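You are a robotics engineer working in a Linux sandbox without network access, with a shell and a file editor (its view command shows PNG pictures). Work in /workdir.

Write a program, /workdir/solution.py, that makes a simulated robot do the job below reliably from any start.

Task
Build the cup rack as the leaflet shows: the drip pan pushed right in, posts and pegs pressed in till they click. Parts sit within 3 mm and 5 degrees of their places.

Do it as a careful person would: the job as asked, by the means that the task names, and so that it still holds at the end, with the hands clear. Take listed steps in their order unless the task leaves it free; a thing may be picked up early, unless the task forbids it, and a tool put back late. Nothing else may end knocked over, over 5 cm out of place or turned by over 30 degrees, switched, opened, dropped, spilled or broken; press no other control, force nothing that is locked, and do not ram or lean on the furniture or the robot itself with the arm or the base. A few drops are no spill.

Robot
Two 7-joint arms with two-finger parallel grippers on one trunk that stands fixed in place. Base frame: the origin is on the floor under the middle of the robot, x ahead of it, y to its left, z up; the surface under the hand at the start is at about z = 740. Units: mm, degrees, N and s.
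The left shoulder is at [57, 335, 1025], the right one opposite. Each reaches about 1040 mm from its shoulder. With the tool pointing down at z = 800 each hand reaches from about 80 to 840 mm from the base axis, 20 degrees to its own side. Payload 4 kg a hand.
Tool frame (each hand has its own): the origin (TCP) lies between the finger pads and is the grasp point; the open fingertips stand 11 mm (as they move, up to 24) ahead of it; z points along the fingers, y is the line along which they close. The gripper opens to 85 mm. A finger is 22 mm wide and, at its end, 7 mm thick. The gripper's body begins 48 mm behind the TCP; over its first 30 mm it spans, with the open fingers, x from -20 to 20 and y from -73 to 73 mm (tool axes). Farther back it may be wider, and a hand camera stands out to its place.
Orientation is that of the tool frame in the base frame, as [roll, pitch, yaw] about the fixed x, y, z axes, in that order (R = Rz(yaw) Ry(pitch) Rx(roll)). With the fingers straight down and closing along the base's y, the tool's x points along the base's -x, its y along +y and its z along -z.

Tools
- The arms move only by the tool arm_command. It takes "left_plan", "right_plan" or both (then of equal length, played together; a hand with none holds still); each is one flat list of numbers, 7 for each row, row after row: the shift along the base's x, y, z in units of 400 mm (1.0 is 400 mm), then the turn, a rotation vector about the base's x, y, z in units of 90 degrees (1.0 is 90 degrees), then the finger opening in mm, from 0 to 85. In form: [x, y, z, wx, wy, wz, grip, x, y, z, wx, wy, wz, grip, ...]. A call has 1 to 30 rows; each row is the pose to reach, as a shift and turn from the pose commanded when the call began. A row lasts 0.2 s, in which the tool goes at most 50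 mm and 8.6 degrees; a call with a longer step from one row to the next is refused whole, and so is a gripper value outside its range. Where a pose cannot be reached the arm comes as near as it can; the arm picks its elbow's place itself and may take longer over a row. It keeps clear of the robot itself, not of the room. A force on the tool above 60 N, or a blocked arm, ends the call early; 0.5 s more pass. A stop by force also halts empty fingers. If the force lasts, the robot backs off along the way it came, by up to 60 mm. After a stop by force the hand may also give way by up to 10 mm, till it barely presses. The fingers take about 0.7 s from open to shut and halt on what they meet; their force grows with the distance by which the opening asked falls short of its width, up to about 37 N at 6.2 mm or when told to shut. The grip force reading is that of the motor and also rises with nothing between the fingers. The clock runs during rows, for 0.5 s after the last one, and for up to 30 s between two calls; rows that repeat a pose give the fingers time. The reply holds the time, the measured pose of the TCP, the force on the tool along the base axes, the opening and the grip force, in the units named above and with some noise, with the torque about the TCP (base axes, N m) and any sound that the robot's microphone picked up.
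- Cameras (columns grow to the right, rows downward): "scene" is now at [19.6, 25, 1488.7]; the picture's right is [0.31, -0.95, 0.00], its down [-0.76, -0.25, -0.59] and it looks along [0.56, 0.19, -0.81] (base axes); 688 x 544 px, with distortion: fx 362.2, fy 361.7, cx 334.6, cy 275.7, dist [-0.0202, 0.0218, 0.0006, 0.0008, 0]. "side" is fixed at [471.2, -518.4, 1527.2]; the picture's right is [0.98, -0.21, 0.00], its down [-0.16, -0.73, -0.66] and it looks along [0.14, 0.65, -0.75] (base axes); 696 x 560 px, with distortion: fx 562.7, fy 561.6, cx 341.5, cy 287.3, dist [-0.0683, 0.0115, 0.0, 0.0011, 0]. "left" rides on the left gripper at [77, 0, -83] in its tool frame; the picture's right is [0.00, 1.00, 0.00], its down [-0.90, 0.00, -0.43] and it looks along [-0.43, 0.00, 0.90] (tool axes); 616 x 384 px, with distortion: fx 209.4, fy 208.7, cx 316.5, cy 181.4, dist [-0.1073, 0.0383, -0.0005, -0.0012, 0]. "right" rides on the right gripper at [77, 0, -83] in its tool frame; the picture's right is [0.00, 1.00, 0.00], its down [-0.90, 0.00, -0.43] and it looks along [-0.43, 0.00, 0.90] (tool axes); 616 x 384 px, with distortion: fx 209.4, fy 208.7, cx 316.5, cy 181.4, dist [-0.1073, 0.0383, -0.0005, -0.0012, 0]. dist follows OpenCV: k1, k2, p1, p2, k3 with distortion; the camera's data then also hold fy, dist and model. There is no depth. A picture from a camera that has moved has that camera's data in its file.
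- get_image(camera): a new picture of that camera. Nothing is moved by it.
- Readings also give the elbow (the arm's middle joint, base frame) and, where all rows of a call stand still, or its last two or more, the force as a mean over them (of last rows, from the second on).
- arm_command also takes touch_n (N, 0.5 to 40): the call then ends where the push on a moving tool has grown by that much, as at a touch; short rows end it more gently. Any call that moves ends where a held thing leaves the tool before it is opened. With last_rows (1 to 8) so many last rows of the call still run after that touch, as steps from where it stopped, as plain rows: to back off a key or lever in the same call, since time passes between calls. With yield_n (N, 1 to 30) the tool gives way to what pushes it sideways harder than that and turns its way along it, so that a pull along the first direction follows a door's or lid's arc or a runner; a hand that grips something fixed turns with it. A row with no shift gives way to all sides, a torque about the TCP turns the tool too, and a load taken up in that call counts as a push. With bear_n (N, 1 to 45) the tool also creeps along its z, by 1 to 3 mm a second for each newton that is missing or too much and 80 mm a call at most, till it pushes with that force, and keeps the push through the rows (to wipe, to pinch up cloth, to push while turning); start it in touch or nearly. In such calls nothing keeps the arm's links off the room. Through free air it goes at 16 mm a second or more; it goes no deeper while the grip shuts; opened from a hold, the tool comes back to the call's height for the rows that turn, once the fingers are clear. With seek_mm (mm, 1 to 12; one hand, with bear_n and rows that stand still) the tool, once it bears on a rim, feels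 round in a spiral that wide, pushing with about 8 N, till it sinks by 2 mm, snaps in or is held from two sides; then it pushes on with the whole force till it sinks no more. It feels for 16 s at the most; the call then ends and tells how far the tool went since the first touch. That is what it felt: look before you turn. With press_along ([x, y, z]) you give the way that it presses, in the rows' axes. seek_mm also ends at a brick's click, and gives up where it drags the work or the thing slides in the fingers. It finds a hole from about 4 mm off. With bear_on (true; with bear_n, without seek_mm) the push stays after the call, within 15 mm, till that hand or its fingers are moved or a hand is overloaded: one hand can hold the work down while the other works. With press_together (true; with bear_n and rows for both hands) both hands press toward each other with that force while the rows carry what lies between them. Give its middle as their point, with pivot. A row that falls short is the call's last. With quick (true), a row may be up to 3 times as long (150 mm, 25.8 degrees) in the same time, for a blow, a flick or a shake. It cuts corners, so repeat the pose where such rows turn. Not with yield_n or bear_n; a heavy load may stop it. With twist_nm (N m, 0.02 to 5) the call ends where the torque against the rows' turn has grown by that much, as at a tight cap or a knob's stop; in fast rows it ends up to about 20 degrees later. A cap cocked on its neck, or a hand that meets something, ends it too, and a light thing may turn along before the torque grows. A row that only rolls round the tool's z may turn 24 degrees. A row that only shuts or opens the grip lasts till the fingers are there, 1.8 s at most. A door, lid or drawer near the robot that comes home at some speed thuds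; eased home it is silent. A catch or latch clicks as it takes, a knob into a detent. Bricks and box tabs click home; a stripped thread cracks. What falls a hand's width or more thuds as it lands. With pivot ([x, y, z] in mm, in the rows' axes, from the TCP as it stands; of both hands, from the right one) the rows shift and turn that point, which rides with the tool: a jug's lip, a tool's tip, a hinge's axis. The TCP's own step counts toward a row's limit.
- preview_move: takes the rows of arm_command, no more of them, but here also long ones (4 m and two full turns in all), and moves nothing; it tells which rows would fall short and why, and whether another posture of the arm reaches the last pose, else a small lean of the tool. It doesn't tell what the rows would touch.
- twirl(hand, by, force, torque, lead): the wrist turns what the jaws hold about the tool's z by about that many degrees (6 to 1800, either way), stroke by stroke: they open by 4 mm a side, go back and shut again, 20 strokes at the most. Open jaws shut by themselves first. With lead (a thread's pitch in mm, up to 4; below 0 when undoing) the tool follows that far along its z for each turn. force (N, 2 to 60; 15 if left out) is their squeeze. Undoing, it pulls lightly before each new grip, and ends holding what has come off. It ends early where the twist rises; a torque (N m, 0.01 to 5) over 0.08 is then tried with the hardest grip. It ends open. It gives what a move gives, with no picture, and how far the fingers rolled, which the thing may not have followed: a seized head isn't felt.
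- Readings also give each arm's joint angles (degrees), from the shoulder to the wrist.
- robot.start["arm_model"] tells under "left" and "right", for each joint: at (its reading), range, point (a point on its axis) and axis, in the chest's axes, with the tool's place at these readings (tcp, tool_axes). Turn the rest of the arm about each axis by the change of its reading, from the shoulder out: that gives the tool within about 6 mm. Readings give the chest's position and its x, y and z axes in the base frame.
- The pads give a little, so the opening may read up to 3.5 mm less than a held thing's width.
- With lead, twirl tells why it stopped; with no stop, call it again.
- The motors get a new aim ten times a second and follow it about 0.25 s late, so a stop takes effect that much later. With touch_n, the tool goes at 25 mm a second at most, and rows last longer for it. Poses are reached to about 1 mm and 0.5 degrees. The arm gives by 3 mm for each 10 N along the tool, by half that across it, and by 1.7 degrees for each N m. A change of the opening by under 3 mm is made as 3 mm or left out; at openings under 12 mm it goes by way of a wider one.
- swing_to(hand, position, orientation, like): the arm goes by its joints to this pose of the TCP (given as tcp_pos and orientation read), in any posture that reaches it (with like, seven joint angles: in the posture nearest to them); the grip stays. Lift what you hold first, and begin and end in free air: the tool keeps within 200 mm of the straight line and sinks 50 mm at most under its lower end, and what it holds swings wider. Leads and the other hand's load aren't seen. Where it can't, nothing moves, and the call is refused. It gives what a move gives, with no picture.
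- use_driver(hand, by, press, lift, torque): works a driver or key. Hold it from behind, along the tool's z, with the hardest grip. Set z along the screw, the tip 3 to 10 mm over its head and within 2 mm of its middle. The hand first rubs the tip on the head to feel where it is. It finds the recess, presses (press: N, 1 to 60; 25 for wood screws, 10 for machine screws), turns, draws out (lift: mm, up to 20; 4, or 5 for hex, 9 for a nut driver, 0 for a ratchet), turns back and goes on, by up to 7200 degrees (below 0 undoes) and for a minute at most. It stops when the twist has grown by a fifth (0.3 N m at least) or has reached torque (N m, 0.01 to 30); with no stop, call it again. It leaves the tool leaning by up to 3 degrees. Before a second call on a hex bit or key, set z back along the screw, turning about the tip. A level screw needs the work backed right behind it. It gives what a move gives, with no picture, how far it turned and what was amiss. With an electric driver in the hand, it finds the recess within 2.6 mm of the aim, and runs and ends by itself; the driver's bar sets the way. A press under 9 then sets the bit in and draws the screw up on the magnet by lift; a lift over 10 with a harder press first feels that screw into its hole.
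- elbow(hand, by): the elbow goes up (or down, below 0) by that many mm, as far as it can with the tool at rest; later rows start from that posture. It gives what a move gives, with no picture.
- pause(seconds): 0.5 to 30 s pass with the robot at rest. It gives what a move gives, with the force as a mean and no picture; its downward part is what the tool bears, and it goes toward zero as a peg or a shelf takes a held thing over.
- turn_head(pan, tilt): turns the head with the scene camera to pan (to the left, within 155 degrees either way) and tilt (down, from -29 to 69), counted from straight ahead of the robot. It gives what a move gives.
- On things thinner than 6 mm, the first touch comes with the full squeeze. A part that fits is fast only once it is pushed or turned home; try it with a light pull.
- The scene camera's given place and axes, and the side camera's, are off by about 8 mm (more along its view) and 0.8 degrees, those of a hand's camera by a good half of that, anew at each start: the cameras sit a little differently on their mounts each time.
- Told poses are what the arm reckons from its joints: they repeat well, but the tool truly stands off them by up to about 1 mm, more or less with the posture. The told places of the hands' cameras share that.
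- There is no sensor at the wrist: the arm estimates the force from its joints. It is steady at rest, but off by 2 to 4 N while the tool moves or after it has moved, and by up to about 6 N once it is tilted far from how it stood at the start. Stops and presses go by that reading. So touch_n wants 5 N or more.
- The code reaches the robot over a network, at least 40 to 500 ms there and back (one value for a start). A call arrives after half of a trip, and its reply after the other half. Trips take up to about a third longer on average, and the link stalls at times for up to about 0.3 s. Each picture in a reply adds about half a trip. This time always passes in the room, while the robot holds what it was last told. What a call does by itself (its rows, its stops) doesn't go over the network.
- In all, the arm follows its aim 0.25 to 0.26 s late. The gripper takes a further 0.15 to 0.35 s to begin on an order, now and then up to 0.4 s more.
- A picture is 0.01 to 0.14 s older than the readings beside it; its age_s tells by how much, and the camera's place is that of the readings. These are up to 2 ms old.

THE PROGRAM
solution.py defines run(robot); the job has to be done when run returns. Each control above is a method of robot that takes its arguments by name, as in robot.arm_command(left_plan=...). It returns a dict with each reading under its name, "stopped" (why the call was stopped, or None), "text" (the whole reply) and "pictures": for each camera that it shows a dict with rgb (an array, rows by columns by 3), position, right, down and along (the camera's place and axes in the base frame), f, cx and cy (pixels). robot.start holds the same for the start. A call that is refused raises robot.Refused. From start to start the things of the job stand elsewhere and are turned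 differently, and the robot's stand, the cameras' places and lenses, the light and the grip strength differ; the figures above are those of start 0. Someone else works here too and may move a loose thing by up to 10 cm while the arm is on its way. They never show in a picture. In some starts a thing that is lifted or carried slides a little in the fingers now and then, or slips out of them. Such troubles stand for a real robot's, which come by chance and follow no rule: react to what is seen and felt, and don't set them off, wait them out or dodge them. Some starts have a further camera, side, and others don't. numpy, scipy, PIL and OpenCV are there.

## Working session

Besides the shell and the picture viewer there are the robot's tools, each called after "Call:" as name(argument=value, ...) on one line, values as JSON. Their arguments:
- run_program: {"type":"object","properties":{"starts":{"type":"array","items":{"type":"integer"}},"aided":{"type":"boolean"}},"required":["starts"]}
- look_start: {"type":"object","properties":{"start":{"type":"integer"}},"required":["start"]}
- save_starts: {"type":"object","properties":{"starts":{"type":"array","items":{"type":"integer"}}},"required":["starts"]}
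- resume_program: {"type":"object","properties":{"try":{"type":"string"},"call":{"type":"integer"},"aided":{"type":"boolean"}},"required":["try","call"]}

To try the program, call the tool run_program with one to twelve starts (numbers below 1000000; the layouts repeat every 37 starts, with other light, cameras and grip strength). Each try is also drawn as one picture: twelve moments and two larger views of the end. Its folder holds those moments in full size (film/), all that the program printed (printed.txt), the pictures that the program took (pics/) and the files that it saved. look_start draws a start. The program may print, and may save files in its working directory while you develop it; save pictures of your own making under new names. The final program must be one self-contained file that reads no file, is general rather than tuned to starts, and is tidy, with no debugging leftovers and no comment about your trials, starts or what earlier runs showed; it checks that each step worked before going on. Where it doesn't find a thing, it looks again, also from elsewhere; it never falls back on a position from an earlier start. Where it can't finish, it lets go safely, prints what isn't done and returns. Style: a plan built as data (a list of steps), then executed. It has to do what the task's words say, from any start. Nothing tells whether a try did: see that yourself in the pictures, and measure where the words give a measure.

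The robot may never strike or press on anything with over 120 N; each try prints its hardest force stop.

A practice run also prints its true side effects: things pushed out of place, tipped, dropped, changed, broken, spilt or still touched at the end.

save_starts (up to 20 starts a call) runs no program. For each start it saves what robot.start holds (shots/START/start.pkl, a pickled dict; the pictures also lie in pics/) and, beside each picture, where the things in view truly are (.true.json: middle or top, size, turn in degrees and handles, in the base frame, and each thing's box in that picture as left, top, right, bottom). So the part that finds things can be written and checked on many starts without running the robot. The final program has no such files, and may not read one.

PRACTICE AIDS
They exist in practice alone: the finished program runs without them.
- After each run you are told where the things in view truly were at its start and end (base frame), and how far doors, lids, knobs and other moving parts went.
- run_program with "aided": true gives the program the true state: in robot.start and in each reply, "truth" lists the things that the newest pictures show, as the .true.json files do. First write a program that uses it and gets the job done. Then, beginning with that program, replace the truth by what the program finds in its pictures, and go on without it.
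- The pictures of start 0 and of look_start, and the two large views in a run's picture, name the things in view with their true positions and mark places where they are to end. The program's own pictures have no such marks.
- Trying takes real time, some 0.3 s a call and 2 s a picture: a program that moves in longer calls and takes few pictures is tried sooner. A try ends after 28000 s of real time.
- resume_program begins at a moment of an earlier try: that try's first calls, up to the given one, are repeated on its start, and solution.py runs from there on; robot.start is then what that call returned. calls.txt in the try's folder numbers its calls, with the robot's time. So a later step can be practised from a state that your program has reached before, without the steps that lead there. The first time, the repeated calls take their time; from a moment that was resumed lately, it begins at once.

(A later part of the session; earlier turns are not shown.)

```bash
cd /workdir && ls && wc -l src/*.py && cat mk.sh lg.sh && cat src/a_geom.py src/b_hand.py
```

```text
ba.py
ba2.py
benches
cal007.pkl
cams0.pkl
dev.py
dims.py
geo.py
kin0.py
lg.sh
lib0.py
mk.sh
off.py
par.pkl
pics
pm.py
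prog.py
rf.py
runs
shots
show.py
solution.py
src
src_old
start0
sv.py
t1.py
t10.py
t11.py
t12.py
t13.py
t2.py
t3.py
t4.py
t5.py
t6.py
t7.py
t8.py
t9.py
tab.py
v
x_dev.py
x_survey.py
  200 src/a_geom.py
   41 src/b_hand.py
  169 src/c_vision.py
  174 src/d_arm.py
  175 src/e_parts.py
  158 src/f_search.py
  196 src/g_bench.py
  195 src/h_routes.py
  294 src/i_work.py
   41 src/j_plan.py
 1643 total
#!/bin/bash
# mk.sh last_file : build solution.py from src/*.py (and an experiment file)
cat src/*.py $@ > solution.py
python3 -c "import ast;ast.parse(open('solution.py').read())"
wc -l solution.py
#!/bin/bash
# lg.sh run : short story of a run
for d in runs/$1*; do echo "== $d"; grep -E "SETBACK|DROP|REFUSED|Error|DONE|site|clear|  ! |leg " $d/log.txt | grep -v "'heard': 'snap'}" | sed -E 's/the commanded pose is now the measured one//; s/stopped in row [0-9]+ //; s/ +/ /g' | awk '/DONE/{printf "%s ", $4; next} / leg /{printf "%s ", "."; next} {print substr($0,1,'${2:-170}')}'; echo; done
import collections
import copy
import functools

import cv2
import numpy as np
from scipy.spatial import ConvexHull
from scipy.spatial.transform import Rotation

# ----------------------------------------------------------------------------
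# Poses (4 x 4 matrices; mm and degrees)
# ----------------------------------------------------------------------------


def pose(shift=(0, 0, 0), turn=(0, 0, 0)):
    """The pose with this origin and this rotation vector."""
    T = np.eye(4)
    T[:3, :3] = cv2.Rodrigues(np.radians(np.asarray(turn, float)))[0]
    T[:3, 3] = shift
    return T


def at(x=0, y=0, z=0, yaw=0):
    return pose((x, y, z), (0, 0, yaw))


def inv(T):
    U = np.eye(4)
    U[:3, :3] = T[:3, :3].T
    U[:3, 3] = -T[:3, :3].T @ T[:3, 3]
    return U


def apply(T, points):
    return np.asarray(points, float) @ T[:3, :3].T + T[:3, 3]


def turn_of(T):
    return Rotation.from_matrix(T[:3, :3]).as_rotvec(degrees=True)


def yaw_of(T):
    return np.degrees(np.arctan2(T[1, 0], T[0, 0]))


def wrap(angle):
    return (angle + 180) % 360 - 180


def norm(v):
    return float(np.linalg.norm(v))


def unit(v):
    v = np.asarray(v, float)
    return v / np.maximum(np.linalg.norm(v, axis=-1, keepdims=True), 1e-9)


def shifted(T, shift):
    """The same pose, moved along the base axes."""
    return pose(shift) @ T


def turned(T, turn, about=None):
    """The same pose, turned about base axes through a point (its origin by default)."""
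    about = T[:3, 3] if about is None else np.asarray(about, float)
    return pose(about, turn) @ pose(-about) @ T


def gap(A, B):
    """Distance and angle between two poses."""
    return norm(A[:3, 3] - B[:3, 3]), norm(turn_of(inv(A) @ B))


# ----------------------------------------------------------------------------
# Solid models: unions of convex pieces, with the edges that a camera can see
# ----------------------------------------------------------------------------


class Piece:
    """A convex solid. `lines` are its straight edges, `rings` its round ones."""

    def __init__(self, corners, lines=(), rings=(), side=None):
        self.corners = np.array(corners, float)
        self.lines, self.rings, self.side = list(lines), list(rings), side


def prism(outline, axis, low, high):
    """A convex outline, drawn out along an axis (0, 1, 2) from low to high."""
    ends = [np.insert(np.array(outline, float), axis, level, axis=1) for level in (low, high)]
    lines = [(e[i - 1], e[i]) for e in ends for i in range(len(e))] + list(zip(*ends))
    return Piece(np.vstack(ends), lines)


def box(x, y, z):
    return prism([(x[0], y[0]), (x[1], y[0]), (x[1], y[1]), (x[0], y[1])], 2, *z)


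def rod(radius, z, x=0, y=0, bore=None):
    """An upright cylinder, with the mouth of a bore in its top if given."""
    a = np.linspace(0, 2 * np.pi, 16, endpoint=False)
    corners = [(x + radius * np.cos(t), y + radius * np.sin(t), level) for level in z for t in a]
    rings = [(x, y, level, radius) for level in z]
    if bore:
        rings.append((x, y, z[1], bore))
    return Piece(corners, rings=rings, side=(x, y, z[0], z[1], radius))


class Model:
    def __init__(self, pieces, spacing=4.0):
        self.pieces = pieces
        self.corners = np.vstack([p.corners for p in pieces])
        planes = [np.unique(ConvexHull(p.corners).equations.round(6), axis=0) for p in pieces]
        self.planes = np.vstack(planes)
        self.first = np.cumsum([0] + [len(p) for p in planes[:-1]])
        self.spacing = spacing
        self.points, self.tangents = self._edges()
        self.sides = self._sides()
        self.low, self.high = self.corners.min(axis=0), self.corners.max(axis=0)
        self.middle, self.radius = (self.low + self.high) / 2, norm(self.high - self.low) / 2

    def _along(self, length):
        n = max(1, round(length / self.spacing))
        return (np.arange(n) + 0.5) / n

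    def _edges(self):
        points, tangents = [np.zeros((0, 3))], [np.zeros((0, 3))]
        for piece in self.pieces:
            for a, b in piece.lines:
                if norm(b - a) > 3.5:
                    t = self._along(norm(b - a))
                    points.append(a + t[:, None] * (b - a))
                    tangents.append(np.tile(unit(b - a), (len(t), 1)))
        points, tangents = np.vstack(points), np.vstack(tangents)
        # A seam between flush pieces has solid on exactly half of its sides, or on all.
        u = unit(np.cross(tangents, [0.31, 0.52, 0.79]))
        v = np.cross(tangents, u)
        around = np.linspace(0, 2 * np.pi, 16, endpoint=False)
        solid = np.mean([self.depth(points + 0.3 * (np.cos(a) * u + np.sin(a) * v)) > 0
                         for a in around], axis=0)
        real = (solid < 0.47) | ((solid > 0.6) & (solid < 0.9))
        points, tangents = [points[real]], [tangents[real]]
        for piece in self.pieces:
            for x, y, z, r in piece.rings:
                a = 2 * np.pi * self._along(4 * np.pi * r)
                points.append(np.c_[x + r * np.cos(a), y + r * np.sin(a), z + 0 * a])
                tangents.append(np.c_[-np.sin(a), np.cos(a), 0 * a])
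        return np.vstack(points), np.vstack(tangents)

    def _sides(self):
        rows = [(x, y, z0 + t * (z1 - z0), r)
                for x, y, z0, z1, r in (p.side for p in self.pieces if p.side)
                for t in self._along(1.5 * abs(z1 - z0)) if abs(z1 - z0) > 3.5]
        return np.array(rows).reshape(-1, 4)

    def depth(self, points):
        """How far inside the solid each point is (below zero: at least that far outside)."""
        d = points @ self.planes[:, :3].T + self.planes[:, 3]
        return -np.maximum.reduceat(d, self.first, axis=1).min(axis=1)

    def clearance(self, points, enough=25.0):
        """About how far the nearest of the points is from the solid."""
        near = points[((points > self.low - enough) & (points < self.high + enough)).all(axis=1)]
        return min(enough, -self.depth(near).max()) if len(near) else enough

    def hides(self, eye, points, margin=-0.25):
        """Which of the points the solid, grown by margin, hides from the eye."""
        hidden = np.linalg.norm(np.cross(unit(points - eye), self.middle - eye), axis=1) < self.radius + 4
        normals = self.planes[:, :3].astype(np.float32)
        start = (normals @ eye + self.planes[:, 3] - margin).astype(np.float32)
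        rate = (points[hidden] - eye).astype(np.float32) @ normals.T
        rate[np.abs(rate) < 1e-6] = 1e-6
        t = -start / rate
        enter = np.maximum.reduceat(np.where(rate < 0, t, 0), self.first, axis=1)
        leave = np.minimum.reduceat(np.where(rate > 0, t, 1), self.first, axis=1)
        hidden[hidden] = (np.maximum(enter, 0) < np.minimum(leave, 1)).any(axis=1)
        return hidden

    def skin(self):
        """Points a few millimetres apart all over the solid."""
        points = [self.corners, self.points]
        for piece in self.pieces:
            for a, b, c in piece.corners[ConvexHull(piece.corners).simplices]:
                n = int(max(norm(a - b), norm(b - c), norm(c - a)) / 7) + 1
                i, j = np.triu_indices(n + 1)
                points.append(a + np.outer(i / n, b - a) + np.outer(1 - j / n, c - a))
        points = np.vstack(points)
        return points[np.unique((points / 6).round(), axis=0, return_index=True)[1]]

    def outline(self, eye):
        """All edge points with their tangents, the flanks of the cylinders included."""
        centre, r = self.sides[:, :3], self.sides[:, 3:]
        to_eye = (eye - centre) * [1, 1, 0]
        cos = np.clip(r / np.maximum(np.linalg.norm(to_eye, axis=1, keepdims=True), 1e-6), 0, 1)
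        u = unit(to_eye)
        v = np.cross([0, 0, 1], u) * np.sqrt(1 - cos ** 2)
        flanks = np.vstack([centre + r * (u * cos + v), centre + r * (u * cos - v)])
        return (np.vstack([self.points, flanks]),
                np.vstack([self.tangents, np.tile([0, 0, 1.0], (len(flanks), 1))]))

# ----------------------------------------------------------------------------
# The gripper (tool frame)
# ----------------------------------------------------------------------------

FULL_OPENING = 85.0
DOWN = np.diag([-1.0, 1.0, -1.0, 1.0])      # fingers down, the camera on the robot's side


def tip_reach(opening):
    """How far the fingertips stand ahead of the TCP; they swing forward as they shut."""
    return np.sqrt(57.5 ** 2 - (opening / 2 - 5.7) ** 2) - 33.0


@functools.lru_cache(maxsize=None)
def _fingers_model(opening):
    half, tip = opening / 2, tip_reach(opening)
    pieces = [rod(38, (-140, -76)), box((-20, 20), (-32, 32), (-100, -63))]
    for s in (1, -1):
        pad = [(half, tip), (half + 7.5, tip), (half + 12, tip - 8), (half + 13, tip - 38), (half, tip - 38)]
        knuckle = [(half + 1, tip - 38), (half + 13, tip - 34), (half + 32, tip - 46), (half + 32, tip - 57),
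                   (half + 1, tip - 50)]
        inner = [(half + 1, tip - 42), (half + 13, tip - 42), (20, -80), (7, -80)]
        outer = [(half + 20, tip - 50), (half + 32, tip - 50), (64 + 0.2 * half, -66 - 0.45 * half),
                 (46 + 0.2 * half, -78 - 0.35 * half)]
        for outline, width in ((pad, 11), (knuckle, 13.5), (inner, 19.5), (outer, 13.5)):
            pieces.append(prism([(s * y, z) for y, z in outline], 0, -width, width))
    return Model(pieces)


def fingers_model(opening):
    return _fingers_model(2 * round(opening / 2))


@functools.lru_cache(maxsize=None)
def hand_model(opening):
    """The whole hand with its camera and the wrist."""
    return Model(fingers_model(opening).pieces + [
        box((-17, 17), (-20, 20), (-80, -48)), box((62, 99), (-15, 15), (-116, -83)),
        box((-55, -31), (-15, 15), (-122, -82)), box((30, 80), (-48, 48), (-175, -145)),
        box((-42, 42), (-42, 42), (-355, -140))], spacing=12)
```

```bash
cd /workdir && cat src/c_vision.py src/d_arm.py
```

```text
# ----------------------------------------------------------------------------
# Pictures, and fitting models to their edges
# ----------------------------------------------------------------------------


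class View:
    """A picture with the pose of its camera, and of the hand that carries the camera."""

    def __init__(self, picture, tool=None, opening=None):
        self.rgb = np.ascontiguousarray(picture["rgb"][:, :, :3])
        self.size = np.array(self.rgb.shape[1::-1])
        self.focal = np.array([picture["f"], picture.get("fy", picture["f"])], float)
        self.centre = np.array([picture["cx"], picture["cy"]], float)
        self.lens = np.array([[self.focal[0], 0, self.centre[0]], [0, self.focal[1], self.centre[1]], [0, 0, 1]])
        self.dist = np.array(picture.get("dist", np.zeros(5)), float)
        self.told = np.eye(4)
        axes = np.array([picture["right"], picture["down"], picture["along"]], float).T
        self.told[:3, :3] = Rotation.from_matrix(axes).as_matrix()
        self.told[:3, 3] = picture["position"]
        self.camera = self.told
        self.tool, self.opening = tool, opening
        self.tone = cv2.GaussianBlur(self.rgb.astype(np.float32), (0, 0), 0.5)

    @property
    def eye(self):
        return self.camera[:3, 3]

    def pixels(self, local):
        """Pixel places of points given in the camera's frame."""
        z = np.maximum(local[..., 2], 1.0)
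        x, y = local[..., 0] / z, local[..., 1] / z
        k1, k2, p1, p2, k3 = self.dist
        r2 = np.minimum(x * x + y * y, 6.0)
        radial = 1 + r2 * (k1 + r2 * (k2 + r2 * k3))
        u = x * radial + 2 * p1 * x * y + p2 * (r2 + 2 * x * x)
        v = y * radial + 2 * p2 * x * y + p1 * (r2 + 2 * y * y)
        return np.stack([u, v], axis=-1) * self.focal + self.centre

    def project(self, points):
        return self.pixels(apply(inv(self.camera), points))

    def inside(self, uv, border=3):
        return ((uv > border) & (uv < self.size - 1 - border)).all(axis=-1)

    def edge_points(self, model, T, others=()):
        """The model's edge points (own frame) that show in this picture when it is at T."""
        eye = apply(inv(T), self.eye)
        points, tangents = model.outline(eye)
        local = apply(inv(self.camera) @ T, points)
        keep = (local[:, 2] > 15) & self.inside(self.pixels(local))
        points, tangents = points[keep], tangents[keep]
        blockers = [(model, T, -0.25)] + [(m, U, 0.3) for m, U in others]
        if self.tool is not None:
            blockers.append((fingers_model(self.opening), self.tool, 1.0))
        for blocker, U, margin in blockers:
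            keep = ~blocker.hides(apply(inv(U), self.eye), apply(inv(U) @ T, points), margin)
            points, tangents = points[keep], tangents[keep]
        return points, tangents

    def edges_near(self, uv, along, reach):
        """Places (pixels across the edge) and strengths of the best edges near each point."""
        across = along[:, ::-1] * [-1, 1]
        steps = np.arange(-reach - 1, reach + 1.01, 0.5)
        profile = 0
        for slide in (-1.0, 0.0, 1.0):
            grid = (uv + slide * along)[:, None] + steps[None, :, None] * across[:, None]
            profile = profile + cv2.remap(self.tone, grid.astype(np.float32), None,
                                          cv2.INTER_CUBIC, borderMode=cv2.BORDER_REPLICATE)
        slope = (profile[:, 2:] - profile[:, :-2]) / 3
        grey = slope.mean(axis=2)
        g = np.sqrt(grey ** 2 + 3 * ((slope - grey[..., None]) ** 2).sum(axis=2))
        left, mid, right = g[:, :-2], g[:, 1:-1], g[:, 2:]
        level = profile[:, 2:-2].mean(axis=2) / 3 + 25
        peak = np.where((mid > left) & (mid >= right), mid / level, 0)
        place = steps[2:-2] + 0.25 * (left - right) / np.minimum(left - 2 * mid + right, -1e-9)
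        best = np.argsort(-peak, axis=1)[:, :4]
        peak, place = np.take_along_axis(peak, best, 1), np.take_along_axis(place, best, 1)
        strength = peak ** 2 / (peak ** 2 + EDGE_CONTRAST ** 2)
        return np.where(peak > 0, place, 0), strength, across


EDGE_CONTRAST = 0.045


class Match:
    """A model's visible edge points in one picture, with the picture's edges near them."""

    def __init__(self, view, model, T, reach, others=()):
        self.view = view
        points, tangents = view.edge_points(model, T, others)
        uv = view.project(apply(T, points))
        step = view.project(apply(T, points + 0.5 * tangents)) - uv
        length = np.linalg.norm(step, axis=1)
        keep = length > 0.04
        self.points, self.uv = points[keep], uv[keep]
        self.weight = np.minimum(1.0, length[keep] * model.spacing * 0.7)
        self.place, self.strength = np.zeros((2, 0, 4))
        self.across = np.zeros((0, 2))
        if keep.any():
            self.place, self.strength, self.across = view.edges_near(self.uv, unit(step[keep]), reach)

    def offsets(self, in_camera):
        """How far each point has moved across its edge with the model at this pose."""
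        return ((self.view.pixels(apply(in_camera, self.points)) - self.uv) * self.across).sum(axis=1)

    def pull(self, offsets, width):
        """Where each point is drawn to, relative to its present place, and how strongly."""
        miss = self.place - offsets[:, None]
        like = self.strength * np.exp(-0.5 * (miss / width) ** 2)
        total = like.sum(axis=1)
        return (like * miss).sum(axis=1) / (total + 1e-9), self.weight * total / (total + 0.15)

    def support(self, offsets, width=0.9):
        miss = self.place - offsets[:, None]
        return (self.strength * np.exp(-0.5 * (miss / width) ** 2)).max(axis=1, initial=0)


def adjust(scene, spread, reaches, others=()):
    """Finds the parameters at which models lie on the pictures' edges.

    scene(x) lists (view, camera pose, model, model pose); spread is what is known of x
    beforehand (zero mean). Gives x, its covariance and the share of edges that were found.
    """
    spread = np.asarray(spread, float)
    x = np.zeros(len(spread))

    def in_cameras(x):
        return [inv(camera) @ T for _, camera, _, T in scene(x)]

    for reach in reaches:
        matches, shown = [], scene(x)
        for view, camera, model, T in shown:
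            view.camera = camera
            fellows = [(m, U) for v, _, m, U in shown if v is view and U is not T]
            matches.append(Match(view, model, T, reach, fellows + list(others)))
        before = np.concatenate([m.offsets(U) for m, U in zip(matches, in_cameras(x))])
        rates = np.array([np.concatenate([m.offsets(U) for m, U in zip(matches, in_cameras(x + 0.05 * e))])
                          - before for e in np.eye(len(x))]).T / 0.05
        cuts = np.cumsum([len(m.points) for m in matches])[:-1]
        change = np.zeros(len(x))
        for width in np.maximum(0.55, reach * np.array([0.6, 0.6, 0.45, 0.45, 0.35, 0.35, 0.3])):
            pulls = [m.pull(o, width) for m, o in zip(matches, np.split(rates @ change, cuts))]
            miss, weight = (np.concatenate(column) for column in zip(*pulls))
            information = (rates.T * weight) @ rates + np.diag(spread ** -2)
            change += np.linalg.solve(information, rates.T @ (weight * miss) - (x + change) / spread ** 2)
        x += change
    support = np.concatenate([m.support(o) for m, o in zip(matches, np.split(rates @ change, cuts))])
    weight = np.concatenate([m.weight for m in matches])
    return x, np.linalg.inv(information), float(support @ weight / (weight.sum() + 8))


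class Fit:
    """Models that move as one, fitted to pictures from a first guess.

    members and others (which may hide them) are lists of (model, pose). spread says how far
    the guess may be off along and about the axes of frame. `motion` leads from it to the fit.
    """

    def __init__(self, members, views, frame, spread, reaches=(5, 3, 2, 2), others=()):
        back = inv(frame)

        def scene(x):
            motion = frame @ pose(x[:3], x[3:]) @ back
            return [(view, view.camera, model, motion @ T) for view in views for model, T in members]

        self.change, covariance, self.score = adjust(scene, spread, reaches, others)
        self.motion = frame @ pose(self.change[:3], self.change[3:]) @ back
        self.pose, self.error = self.motion @ members[0][1], np.sqrt(np.diag(covariance))

# ----------------------------------------------------------------------------
# The arms
# ----------------------------------------------------------------------------

ROW_SHIFT, ROW_TURN, CALL_ROWS = 48.0, 8.3, 30
EASY_POSTURE = np.array([0.0, 45, 0, 80, 0, 60, 0])
EASY_LOW = np.array([-120.0, -15, -170, 14, -150, 12, -165])
EASY_HIGH = np.array([120.0, 110, 170, 135, 150, 112, 165])


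def between(A, B, step=ROW_SHIFT):
    """Poses one row apart on the straight line from A (left out) to B."""
    turn, shift = turn_of(B @ inv(A)), B[:3, 3] - A[:3, 3]
    rows = int(np.ceil(max(norm(shift) / step, norm(turn) / ROW_TURN, 1e-3)))
    return [shifted(turned(A, turn * s), shift * s) for s in np.arange(1, rows + 1) / rows]


def rows_along(poses):
    """Poses one row apart along a path, its first pose left out."""
    fine = [T for A, B in zip(poses, poses[1:]) for T in between(A, B, 8)]
    rows = [poses[0]]
    for T, beyond in zip(fine, fine[1:]):
        shift, turn = gap(rows[-1], beyond)
        if shift > ROW_SHIFT or turn > ROW_TURN:
            rows.append(T)
    return rows[1:] + fine[-1:]


class Arm:
    def __init__(self, robot, name):
        self.robot, self.name = robot, name
        self.side = 1 if name == "left" else -1
        start, model = robot.start, robot.start["arm_model"][name]
        chest = pose(start["chest position"])
        chest[:3, :3] = np.transpose(start["chest axes"])
        self.zero = np.array(model["at"], float)
        self.pivots = apply(chest, model["point"])
        self.axes = unit(np.array(model["axis"]) @ chest[:3, :3].T)
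        self.zero_tool = pose(model["tcp"], Rotation.from_matrix(np.transpose(model["tool_axes"]))
                              .as_rotvec(degrees=True))
        self.zero_tool = chest @ self.zero_tool
        self.hand_length = norm(self.zero_tool[:3, 3] - self.pivots[5])
        self.length = norm(self.pivots[3] - self.pivots[1]) + norm(self.pivots[5] - self.pivots[3])
        self.grip = FULL_OPENING
        self.load, self.hold = None, None       # the thing in the fingers, and its pose in the tool frame
        self.clicked = self.slipped = False     # since they were last cleared
        self.read(start)
        self.mount = inv(self.tool) @ View(start["pictures"][name]).told
        self.mount_error = np.eye(4)

    def read(self, reply):
        self.reply = reply
        self.tool = pose(reply[self.name + "_tcp_pos"])
        self.tool[:3, :3] = Rotation.from_euler("xyz", reply[self.name + "_orientation"], degrees=True).as_matrix()
        self.joints = np.array(reply[self.name + "_joint angles"], float)
        self.force = np.array(reply[self.name + "_contact_force"], float)
        self.opening = float(reply[self.name + "_opening"])
        self.clicked |= "snap" in str(reply.get("heard"))
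        self.slipped |= "left the tool" in str(reply.get("stopped"))

    # Kinematics, for many postures at once

    def forward(self, joints):
        """Tool poses, and the pivots and axes of the joints."""
        T = np.tile(np.eye(4), (len(joints), 1, 1))
        pivots, axes = [], []
        for pivot, axis, angle in zip(self.pivots, self.axes, (joints - self.zero).T):
            pivots.append(T[:, :3, :3] @ pivot + T[:, :3, 3])
            axes.append(T[:, :3, :3] @ axis)
            T[:, :3, :3] = T[:, :3, :3] @ Rotation.from_rotvec(np.outer(angle, axis), degrees=True).as_matrix()
            T[:, :3, 3] = pivots[-1] - T[:, :3, :3] @ pivot
        return T @ self.zero_tool, np.stack(pivots, axis=1), np.stack(axes, axis=1)

    def postures(self, tools):
        """Joint angles (elbow up) for tool poses, and by how many degrees each clears its limits."""
        tools, free = np.array(tools), [0, 1, 3, 4, 5]
        joints = np.tile(EASY_POSTURE, (len(tools), 1))
        for _ in range(22):
            T, pivots, axes = self.forward(joints)
            z = T[:, None, :3, 2]
            miss = np.c_[(tools[:, :3, 3] - T[:, :3, 3]) / 300, np.cross(T[:, :3, 2], tools[:, :3, 2])]
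            rates = np.concatenate([np.cross(axes, T[:, None, :3, 3] - pivots) / 300,
                                    axes - z * (axes * z).sum(axis=2, keepdims=True)], axis=2)[:, free]
            step = np.linalg.solve(rates @ rates.transpose(0, 2, 1) + 2e-3 * np.eye(5), rates @ miss[..., None])
            step = np.degrees(step[..., 0])
            joints[:, free] += step * np.minimum(1, 20 / (np.abs(step).max(axis=1, keepdims=True) + 1e-9))
            joints[:, 3] = np.maximum(joints[:, 3], 5)
        roll = np.arctan2((np.cross(T[:, :3, 0], tools[:, :3, 0]) * axes[:, 6]).sum(axis=1),
                          (T[:, :3, 0] * tools[:, :3, 0]).sum(axis=1))
        joints[:, 6] = np.degrees(roll)
        ease = np.minimum(joints - EASY_LOW, EASY_HIGH - joints).min(axis=1)
        ease = np.minimum(ease, (pivots[:, 5, 0] - 130) / 3)       # the wrist stays before the trunk
        return joints, np.where(np.linalg.norm(miss, axis=1) < 0.01, ease, -99)

    def sweep(self, goal, bulge=0):
        """Close poses from here to goal: as the joints would lead, evenly rising, bulging off the shoulder."""
        ends = self.postures([self.tool, goal])[0]
        ends[0, 6] = self.joints[6] + wrap(ends[0, 6] - self.joints[6])
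        length = gap(self.tool, goal)[0] + 2 * abs(bulge)
        share = np.linspace(0, 1, 2 + int(max(length / 14, np.abs(ends[1] - ends[0]).sum() / 4)))
        poses = self.forward(ends[0] + share[:, None] * (ends[1] - ends[0]))[0]
        poses[:, 2, 3] = self.tool[2, 3] + share * (goal - self.tool)[2, 3]
        swell = np.clip(np.minimum(share, 1 - share) * length * 1.5, 0, abs(bulge)) * np.sign(bulge)
        poses[:, :2, 3] += swell[:, None] * unit(poses[:, :2, 3] - self.pivots[1, :2])
        poses[0], poses[-1] = self.tool, goal
        return poses

    # Commands

    def rows(self, poses):
        return [float(v) for T in poses for v in
                (*(T[:3, 3] - self.tool[:3, 3]) / 400, *turn_of(T @ inv(self.tool)) / 90, self.grip)]

    def follow(self, poses, **options):
        return follow({self: poses}, **options)

    def move(self, *goals, step=ROW_SHIFT, **options):
        """Straight lines through the goals. Tells whether the tool went all the way."""
        legs = zip((self.tool,) + goals, goals)
        return self.follow([T for A, B in legs for T in between(A, B, step=step)], **options)

    def swing(self, goal):
        """Goes to goal by the joints, into the easy posture."""
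        try:
            self.read(self.robot.swing_to(
                hand=self.name, position=goal[:3, 3].tolist(), like=self.postures([goal])[0][0].tolist(),
                orientation=Rotation.from_matrix(goal[:3, :3]).as_euler("xyz", degrees=True).tolist()))
        except self.robot.Refused:
            return False
        return max(gap(self.tool, goal)) < 4

    def raise_elbow(self):
        if abs(self.joints[2]) > 30:
            self.read(self.robot.elbow(hand=self.name, by=150))
            note("elbow", self.joints)

        self.grip = float(opening)
        self.follow([self.tool])

    def look(self):
        view = View(self.robot.get_image(camera=self.name)["pictures"][self.name], opening=self.opening)
        view.arm, view.tool = self, view.told @ inv(self.mount)
        view.camera = view.told @ self.mount_error
        self.last_view = view
        return view

    def preview(self, tool):
        """A stand-in for the picture that the hand would take at this pose."""
        view = copy.copy(self.last_view)
        view.tool, view.camera, view.opening = tool, tool @ self.mount @ self.mount_error, self.opening
        return view

    def carried(self, tool):
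        return [(self.load.kind.model, tool @ self.hold)] if self.load else []


def follow(paths, **options):
    """Plays a list of poses for each arm. Tells whether nothing stopped them."""
    length = max(len(poses) for poses in paths.values())
    paths = {arm: poses + poses[-1:] * (length - len(poses)) for arm, poses in paths.items()}
    robot, done = next(iter(paths)).robot, 0
    while done < length:
        end = done + 1
        while end < min(length, done + CALL_ROWS) and all(gap(a.tool, p[end])[1] < 170 for a, p in paths.items()):
            end += 1
        reply = robot.arm_command(**{a.name + "_plan": a.rows(p[done:end]) for a, p in paths.items()}, **options)
        for arm in paths:
            arm.read(reply)
        if reply["stopped"] or any(max(gap(arm.tool, poses[end - 1])) > 4 for arm, poses in paths.items()):
            return False
        done = end
    return True
```

```bash
cd /workdir && cat src/e_parts.py src/f_search.py
```

```text
# ----------------------------------------------------------------------------
# The parts of the kit, each in its own frame: upright, its foot at z = 0
# ----------------------------------------------------------------------------

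TABLE = 740.0
CORNERS = [(108, 58), (-108, 58), (108, -58), (-108, -58)]
SOCKETS = [60, 0, -60]


def both(low, high):
    """A range and its mirror image."""
    return (low, high), (-high, -low)


def base_pieces():
    return ([rod(11.9, (0, 56), x, y, bore=7.6) for x, y in CORNERS]
            + [box(x, (-58, 58), (0, 52)) for x in both(96.1, 98.9)]
            + [box((-98.9, 98.9), (55.2, 58), (0, 52)), box((-98.9, 98.9), (-58, -55.2), (24, 52)),
               box((-96.1, 96.1), (-55.2, 55.2), (24, 27.5)), box((-96, 96), (-70, 58), (0, 3.5))])


def pan_pieces():
    return ([box(x, (-49.3, 69.2), (0, 13.5)) for x in both(84.3, 86.8)]
            + [box((-86.8, 86.8), y, (0, 13.5)) for y in ((-49.3, -47.2), (66.7, 69.2))]
            + [box((-86.8, 86.8), (-49.3, 69.2), (0, 2)), box((-19.8, 19.8), (-69, -65), (0, 30)),
               box((-19.8, 19.8), (-65, -49.3), (0, 3.7))])


def comb_pieces():
    fin = [(-44, 1), (44, 1), (33.7, 39), (27, 46), (-27, 46), (-33.7, 39)]
    return ([box((-94.8, 94.8), y, (0, 2.6)) for y in both(44.4, 53.7)]
            + [prism(fin, 0, 34 * k - 1.9, 34 * k + 1.9) for k in range(-2, 3)])


def holder_pieces():
    return ([box(x, (-43, 43), (0, 80)) for x in ((-19.5, -16.9), (23.9, 26.5))]
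            + [box((-19.5, 26.5), y, (0, 80)) for y in both(40.5, 43)]
            + [box(x, y, (2, 78)) for x in ((-16.9, -13), (20, 23.9)) for y in both(2.2, 5.2)]
            + [box((-19.5, 26.5), (-43, 43), (0, 3)), box((-27, -19.5), (-38, 38), (48, 50.4)),
               box((-27, -25), (-38, 38), (30, 50.4))])


def divider_pieces():
    return [box((-19.4, 19.4), (-1.5, 1.5), (0, 90))]


def post_pieces():
    return [rod(5.3, (0, 1.5)), rod(6.8, (1.5, 20)), rod(9.5, (20, 105)), rod(6.1, (105, 142.5)),
            rod(4.6, (142.5, 144))]


def tier_pieces():
    return ([rod(11.8, (0, 24), x, y, bore=6.7) for x, y in CORNERS]
            + [box(x, (-57.9, 57.9), (0, 24)) for x in both(96, 98.8)]
            + [box((-98.8, 98.8), y, (0, 24)) for y in both(55.1, 57.9)]
            + [box((-96, 96), (-55.1, 55.1), (0, 3.3))] + [rod(9.8, (3.3, 20), x, 0, bore=5.4) for x in SOCKETS])


def peg_pieces():
    return [rod(5, (0, 14.5)), rod(9, (14.5, 17)), rod(6.5, (17, 62.5)), rod(5, (62.5, 64))]


def bar_pieces():
    return [rod(11.5, (0, 23), 0, y) for y in (58, -58)] + [box((-5.8, 5.8), (-63.8, 63.8), (23, 34))]


POST_HOLES = [(x, 22) for x in (-90, -30, 30, 90)]
PEG_HOLES = [(x, -24) for x in SOCKETS]


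def post_block_pieces():
    return [box((-108, 108), (-42, 42), (0, 24))] + [rod(5.3, (23.9, 24.1), x, y) for x, y in PEG_HOLES]


def divider_block_pieces():
    return [box((-30, 30), y, (0, 24)) for y in both(2, 20)]


class Grip:
    """A way to hold a part: the tool's pose in the part's frame.

    The pads close along `closing` (degrees round z) on `point`, where the part is `width` thick,
    and reach `sink` below it. The tool leans by `lean` about the closing line.
    A hold that is not `firm` lets the part swivel when it is pushed.
    """

    def __init__(self, point, closing, width, sink, lean=0, cost=0.0, room=16):
        a = np.radians(lean)
        behind_tip = (sink - 11 * abs(np.sin(a))) / np.cos(a)
        self.pose = (at(*point, closing - 90) @ pose(turn=(0, lean, 0)) @ DOWN
                     @ at(z=behind_tip - tip_reach(width)))
        self.width, self.opening, self.cost = width, min(FULL_OPENING, width + room), cost
        self.firm = True


def grips(point, closing, width, sink, leans=(0, 16, -16, 32, -32), **options):
    """The same hold with the hand either way round, at several leans."""
    return [Grip(point, closing + half, width, sink, lean, **options) for half in (0, 180) for lean in leans]


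def lying_grips(rest, holds):
    """Holds that are described for a part as it lies on the table."""
    for grip in holds:
        grip.pose, grip.firm = inv(rest) @ grip.pose, False
    return holds


def slants(point, width, sink, **options):
    """Holds across a part that lies with its head toward -x, from which it can be stood up."""
    return [Grip(point, closing, width, sink, side * lean, **options)
            for closing, side in ((270, 1), (90, -1)) for lean in (0, 32, 45, 58)]


class Kind:
    """What is known of a part beforehand.

    rests: how it may lie on the table. twins: turns that leave it the same.
    mixups: other poses that look much the same in a picture.
    """

    def __init__(self, name, pieces, colour=None, grips=(), rests=(np.eye(4),), twins=(0,), mixups=(), marks=None,
                 relay_rests=None):
        self.name, self.model, self.colour = name, Model(pieces), colour
        self.relay_rests = rests[:1] if relay_rests is None else relay_rests
        self.rests, self.twins, self.mixups = rests, [at(yaw=a) for a in twins], mixups
        self.marks, self.all_grips = Model(marks) if marks else self.model, grips

    def grips(self):
        return [g for g in self.all_grips if hand_model(g.opening).clearance(apply(inv(g.pose), self.model.skin)) > 1.5]

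    def templates(self):
        return [Template(self.marks, rest, self.colour, 360 if len(self.twins) != 2 else 180) for rest in self.rests]


def half_turn(x=0, y=0):
    return at(x, y, 0, 180) @ at(-x, -y)


GREY, GREEN, WOOD, GREY_SPOT = range(4)
PEG_LYING = pose((0, 0, 8.2), (0, -93, 0)) @ at(z=-32)
ALL_ROUND = range(0, 360, 30)

BASE = Kind("base", base_pieces(), GREY, mixups=[half_turn()],
            grips=[g for y in (56.6, -56.6) for g in grips((0, y, 40), 90, 2.7, 11, (0, 16, -16))])
PAN = Kind("drip pan", pan_pieces(), GREY, mixups=[half_turn(0, 9.8)],
           grips=grips((0, -67, 23), 90, 4, 7, room=12) + grips((0, -67, 21), 0, 39, 12, cost=3)
           + [g for x in (85.3, -85.3) for g in grips((x, 5, 9), 0, 2.1, 5, cost=5)]
           + [g for x, y in ((0, 68), (48, -48.3), (-48, -48.3)) for g in grips((x, y, 9), 90, 2.1, 5, cost=5)])
COMB = Kind("saucer comb", comb_pieces(), GREEN, twins=(0, 180), mixups=[at(34), at(-34)],
            grips=[g for k in range(-2, 3) for g in grips((34 * k, 0, 32), 0, 3.8, 14, cost=3 * abs(k))]
            + grips((0, 0, 36), 90, 72, 9, cost=10))
HOLDER = Kind("chopstick holder", holder_pieces(), GREY, mixups=[half_turn(3.5)],
              grips=grips((3.5, 0, 68), 0, 46, 12)
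              + [g for y in (41.8, -41.8) for g in grips((3.5, y, 70), 90, 2.5, 10, (0, 16, -16, 28, -28), cost=2)])
DIVIDER = Kind("divider", divider_pieces(), GREEN, rests=[at(z=4)], relay_rests=[], twins=(0, 180),
               grips=grips((0, 0, 82), 90, 3, 8, room=14))
POST = Kind("post", post_pieces(), twins=ALL_ROUND, relay_rests=[],
            grips=[g for a in (0, 45, 90, 135) for g in grips((0, 0, 124), a, 12, 17, (0, 16, -16))])
TIER = Kind("upper tier", tier_pieces(), GREY, twins=(0, 180),
            grips=[g for a in (0, 90) for g in grips((0, 0, 13), a, 20, 8, (0, 16, -16))])
PEG = Kind("peg", peg_pieces(), GREEN, twins=ALL_ROUND, mixups=[pose((0, 0, 64), (180, 0, 0))],
           rests=[PEG_LYING, at(z=9.5), at()], relay_rests=[at(), PEG_LYING],
           grips=[g for a in (0, 45, 90, 135) for g in grips((0, 0, 48), a, 13, 14, (0, 12, -12))]
           + lying_grips(PEG_LYING, slants((-12, 0, 7.5), 13, 6, room=14)
                         + [g for y in (6, -6) for g in grips((0, y, 8), 0, 64, 6, (0,), cost=10, room=14)]))
BAR = Kind("carrying bar", bar_pieces(), GREY, twins=(0, 180), grips=grips((0, 0, 28), 0, 11.6, 11))
POST_BLOCK = Kind("post block", post_block_pieces(), GREY_SPOT, mixups=[half_turn(0, 22), at(60), at(-60)],
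                  marks=[rod(r, (z - 3, z + 1), x, y) for x, y in POST_HOLES for r, z in ((8, 108), (5, 146))])
DIVIDER_BLOCK = Kind("divider block", divider_block_pieces())

HOLDER_SEAT = at(119.5, 0, 5)
PAN_SEAT, PAN_WAY = at(0, -14.6, 4), (0, -130, 0)

# ----------------------------------------------------------------------------
# Finding things on the table by colour and shape
# ----------------------------------------------------------------------------

CELL, LAYER = 4.0, 8.0
GRID_CORNER, GRID_SIZE = np.array([120.0, -720.0]), (240, 400)


def ramp(value, low, high):
    return np.clip((value - low) / (high - low), 0, 1)


def chroma(view):
    tone = cv2.GaussianBlur(view.tone, (0, 0), 0.6) + 3
    return np.log(tone[..., [0, 2]] / tone[..., 1:2])


def wood_chroma(views):
    """The table's colour as this camera shows it: the commonest warm one."""
    c = np.vstack([chroma(view)[:170:3, ::3].reshape(-1, 2) for view in views])
    c = c[c[:, 0] - c[:, 1] > 0.3]
    mode = np.median(c, axis=0)
    for _ in range(8):
        mode = c[np.linalg.norm(c - mode, axis=1) < 0.1].mean(axis=0)
    return mode


def colour_maps(view):
    """Grey, green and wood in the undistorted picture, times a weight, and that weight."""
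    c = chroma(view) - view.arm.wood
    green = ramp(-c.sum(axis=2), 0.25, 0.5)
    grey = ramp(c[..., 1] - c[..., 0], 0.3, 0.5) * (1 - green)
    wood = (1 - green - grey) * (1 - ramp(c[..., 0], 0.15, 0.25))
    maps = cv2.undistort(np.dstack([grey, green, wood, np.ones_like(grey)]).astype(np.float32), view.lens, view.dist)
    u, v = np.meshgrid(np.arange(2, view.size[0], 4), np.arange(2, view.size[1], 4))
    rays = np.c_[u.ravel(), v.ravel(), np.ones(u.size)] @ np.linalg.inv(view.lens).T
    ends = apply(inv(view.tool) @ view.camera, 300 * rays)
    hand = fingers_model(view.opening).hides(apply(inv(view.tool), view.eye), ends, 3.0)
    weight = ramp(-unit(rays) @ view.camera[2, :3], 0.3, 0.9) * ~hand
    weight = cv2.erode(weight.reshape(u.shape).astype(np.float32), np.ones((3, 3)))
    return maps * cv2.resize(weight, tuple(view.size))[..., None]


def colour_space(views, layers):
    """For each cell over the table, the share of the pictures that show each colour through it."""
    sums = np.zeros((layers, *GRID_SIZE, 4), np.float32)
    for view in views:
        maps, to_camera = colour_maps(view), inv(view.camera)
        for k in range(layers):
            origin = apply(to_camera, [*GRID_CORNER, TABLE + LAYER * k])
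            H = view.lens @ np.c_[CELL * to_camera[:3, 1], CELL * to_camera[:3, 0], origin]
            sums[k] += cv2.warpPerspective(maps, H, GRID_SIZE[::-1], flags=cv2.WARP_INVERSE_MAP | cv2.INTER_LINEAR)
    return np.moveaxis(sums[..., :3] / (sums[..., 3:] + 0.05), 3, 0)


def footprint(model, T, margin=0.0):
    """The cells of the table that lie under a model, or within margin of those."""
    cells = (apply(T, model.corners)[:, :2] - GRID_CORNER) / CELL
    mask = np.ones(GRID_SIZE, np.uint8)
    cv2.fillConvexPoly(mask, cv2.convexHull(cells[:, ::-1].round().astype(np.int32)), 0)
    return cv2.distanceTransform(mask, cv2.DIST_L2, 5) * CELL <= margin


class Template:
    """Points in and round a model that rests on the table: the first show its colour, the others not.

    span: after how many degrees of turn it looks the same.
    """

    def __init__(self, model, rest, colour, span):
        self.rest, self.colour, self.span = rest, colour, span
        corners = apply(rest, model.corners)
        self.radius = np.linalg.norm(corners[:, :2], axis=1).max()
        points = np.random.default_rng(0).uniform(corners.min(axis=0) - 12, corners.max(axis=0) + 12, (40000, 3))
        points[:, 2] = np.maximum(0, (points[:, 2] / LAYER).round()) * LAYER
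        depth = model.depth(apply(inv(rest), points))

        def covered(points):
            """From how many of eight sides the model shows at each point."""
            eyes = [np.array([230 * np.cos(a), 230 * np.sin(a), 500]) for a in np.radians(range(0, 360, 45))]
            return sum(model.hides(apply(inv(rest), eye), apply(inv(rest), eye + (points - eye) * 501
                                                                / (500 - points[:, 2:])), 0.5) for eye in eyes)

        inner, outer = points[depth > -0.5][:600], points[(depth < -5) & (depth > -10)][:1500]
        rim = covered(inner + [3, 3, 0]) + covered(inner - [3, 3, 0]) < 16
        self.inner = np.vstack([inner[rim][:150], inner[-50:]])
        self.outer = outer[covered(outer) <= 5][:200]

    def search(self, space, allowed, count):
        """The best few places as (score, pose), with the model's origin over an allowed cell."""
        pad = int(self.radius / CELL) + 6
        if self.colour == GREY_SPOT:
            own = np.array([cv2.morphologyEx(layer, cv2.MORPH_TOPHAT, np.ones((6, 6))) for layer in space[GREY]])
        else:
            own = space[self.colour] ** 3
        own, bare = (np.pad((100 * share).astype(np.int16), ((0, 0), (pad, pad), (pad, pad)))
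                     for share in (own, 1 - (1 - space[WOOD]) ** 3))
        peaks = []
        for yaw in np.linspace(0, self.span, int(np.ceil(self.span / np.clip(500 / self.radius, 4, 12))), False):
            score = allowed.astype(np.float32)
            for points, shown, power in ((self.inner, own, 1), (self.outer, bare, 1.4)):
                total = np.zeros(GRID_SIZE, np.int16)
                for i, j, k in (apply(at(yaw=yaw), points) / [CELL, CELL, LAYER] + [pad, pad, 0]).round().astype(int):
                    total += shown[k, i:i + GRID_SIZE[0], j:j + GRID_SIZE[1]]
                score *= (total.astype(np.float32) / (100 * len(points))) ** power
            top = (score == cv2.dilate(score, np.ones((7, 7)))) & (score > 0.05)
            peaks += [(float(score[i, j]), *(GRID_CORNER + CELL * np.array([i, j])), yaw) for i, j in np.argwhere(top)]
        best = []
        for peak in sorted(peaks, reverse=True):
            if all(np.hypot(peak[1] - b[1], peak[2] - b[2]) > 16
                   or abs(wrap((peak[3] - b[3]) * 360 / self.span)) * self.span / 360 > 45 for b in best):
                best.append(peak)
                if len(best) == count:
                    break
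        return [(score, at(x, y, TABLE, yaw) @ self.rest) for score, x, y, yaw in best]


def table_top(space):
    """The cells that the table covers, whatever stands on them."""
    wood = cv2.morphologyEx((space[WOOD, 0] > 0.7).astype(np.uint8), cv2.MORPH_OPEN, np.ones((5, 5)))
    _, labels, stats, _ = cv2.connectedComponentsWithStats(wood)
    cells = np.argwhere((labels > 0) & (stats[labels, cv2.CC_STAT_AREA] > 150))
    return cv2.fillConvexPoly(np.zeros(GRID_SIZE, np.uint8), cv2.convexHull(cells[:, ::-1].astype(np.int32)), 1) > 0


def calibrate(views, things):
    """Finds how each hand's camera sits on its mount, from (model, pose) of things on the table."""
    arms = list({view.arm: 0 for view in views})
    pairs = [(view, k) for k, (model, T) in enumerate(things) for view in best_views(views, model, T, 9)]

    def mount_error(x, arm):
        i = 6 * arms.index(arm)
        return arm.mount_error @ pose(x[i:i + 3], x[i + 3:i + 6])

    def scene(x):
        errors = {arm: mount_error(x, arm) for arm in arms}
        poses = [shifted(turned(T, (0, 0, yaw)), (dx, dy, 0))
                 for (_, T), (dx, dy, yaw) in zip(things, x[6 * len(arms):].reshape(-1, 3))]
        return [(view, view.told @ errors[view.arm], things[k][0], poses[k]) for view, k in pairs]

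    x, _, score = adjust(scene, [4, 4, 4, 0.5, 0.5, 0.5] * len(arms) + [8, 8, 5] * len(things), (7, 5, 4, 3, 2, 2))
    for arm in arms:
        arm.mount_error = mount_error(x, arm)
    for view in views:
        view.camera = view.told @ view.arm.mount_error
    return score


def best_views(views, model, T, count):
    """The pictures in which a model shows largest and least hidden."""
    points, worth = apply(T, model.corners[::3]), []
    for view in views:
        local = apply(inv(view.camera), points)
        seen = (local[:, 2] > 15) & view.inside(view.pixels(local))
        seen &= ~fingers_model(view.opening).hides(apply(inv(view.tool), view.eye), apply(inv(view.tool), points))
        worth.append(seen.mean() ** 2 * 350 / np.linalg.norm(local, axis=1).mean())
    return [views[k] for k in np.argsort(worth)[::-1][:count] if worth[k] > 0.2]
```

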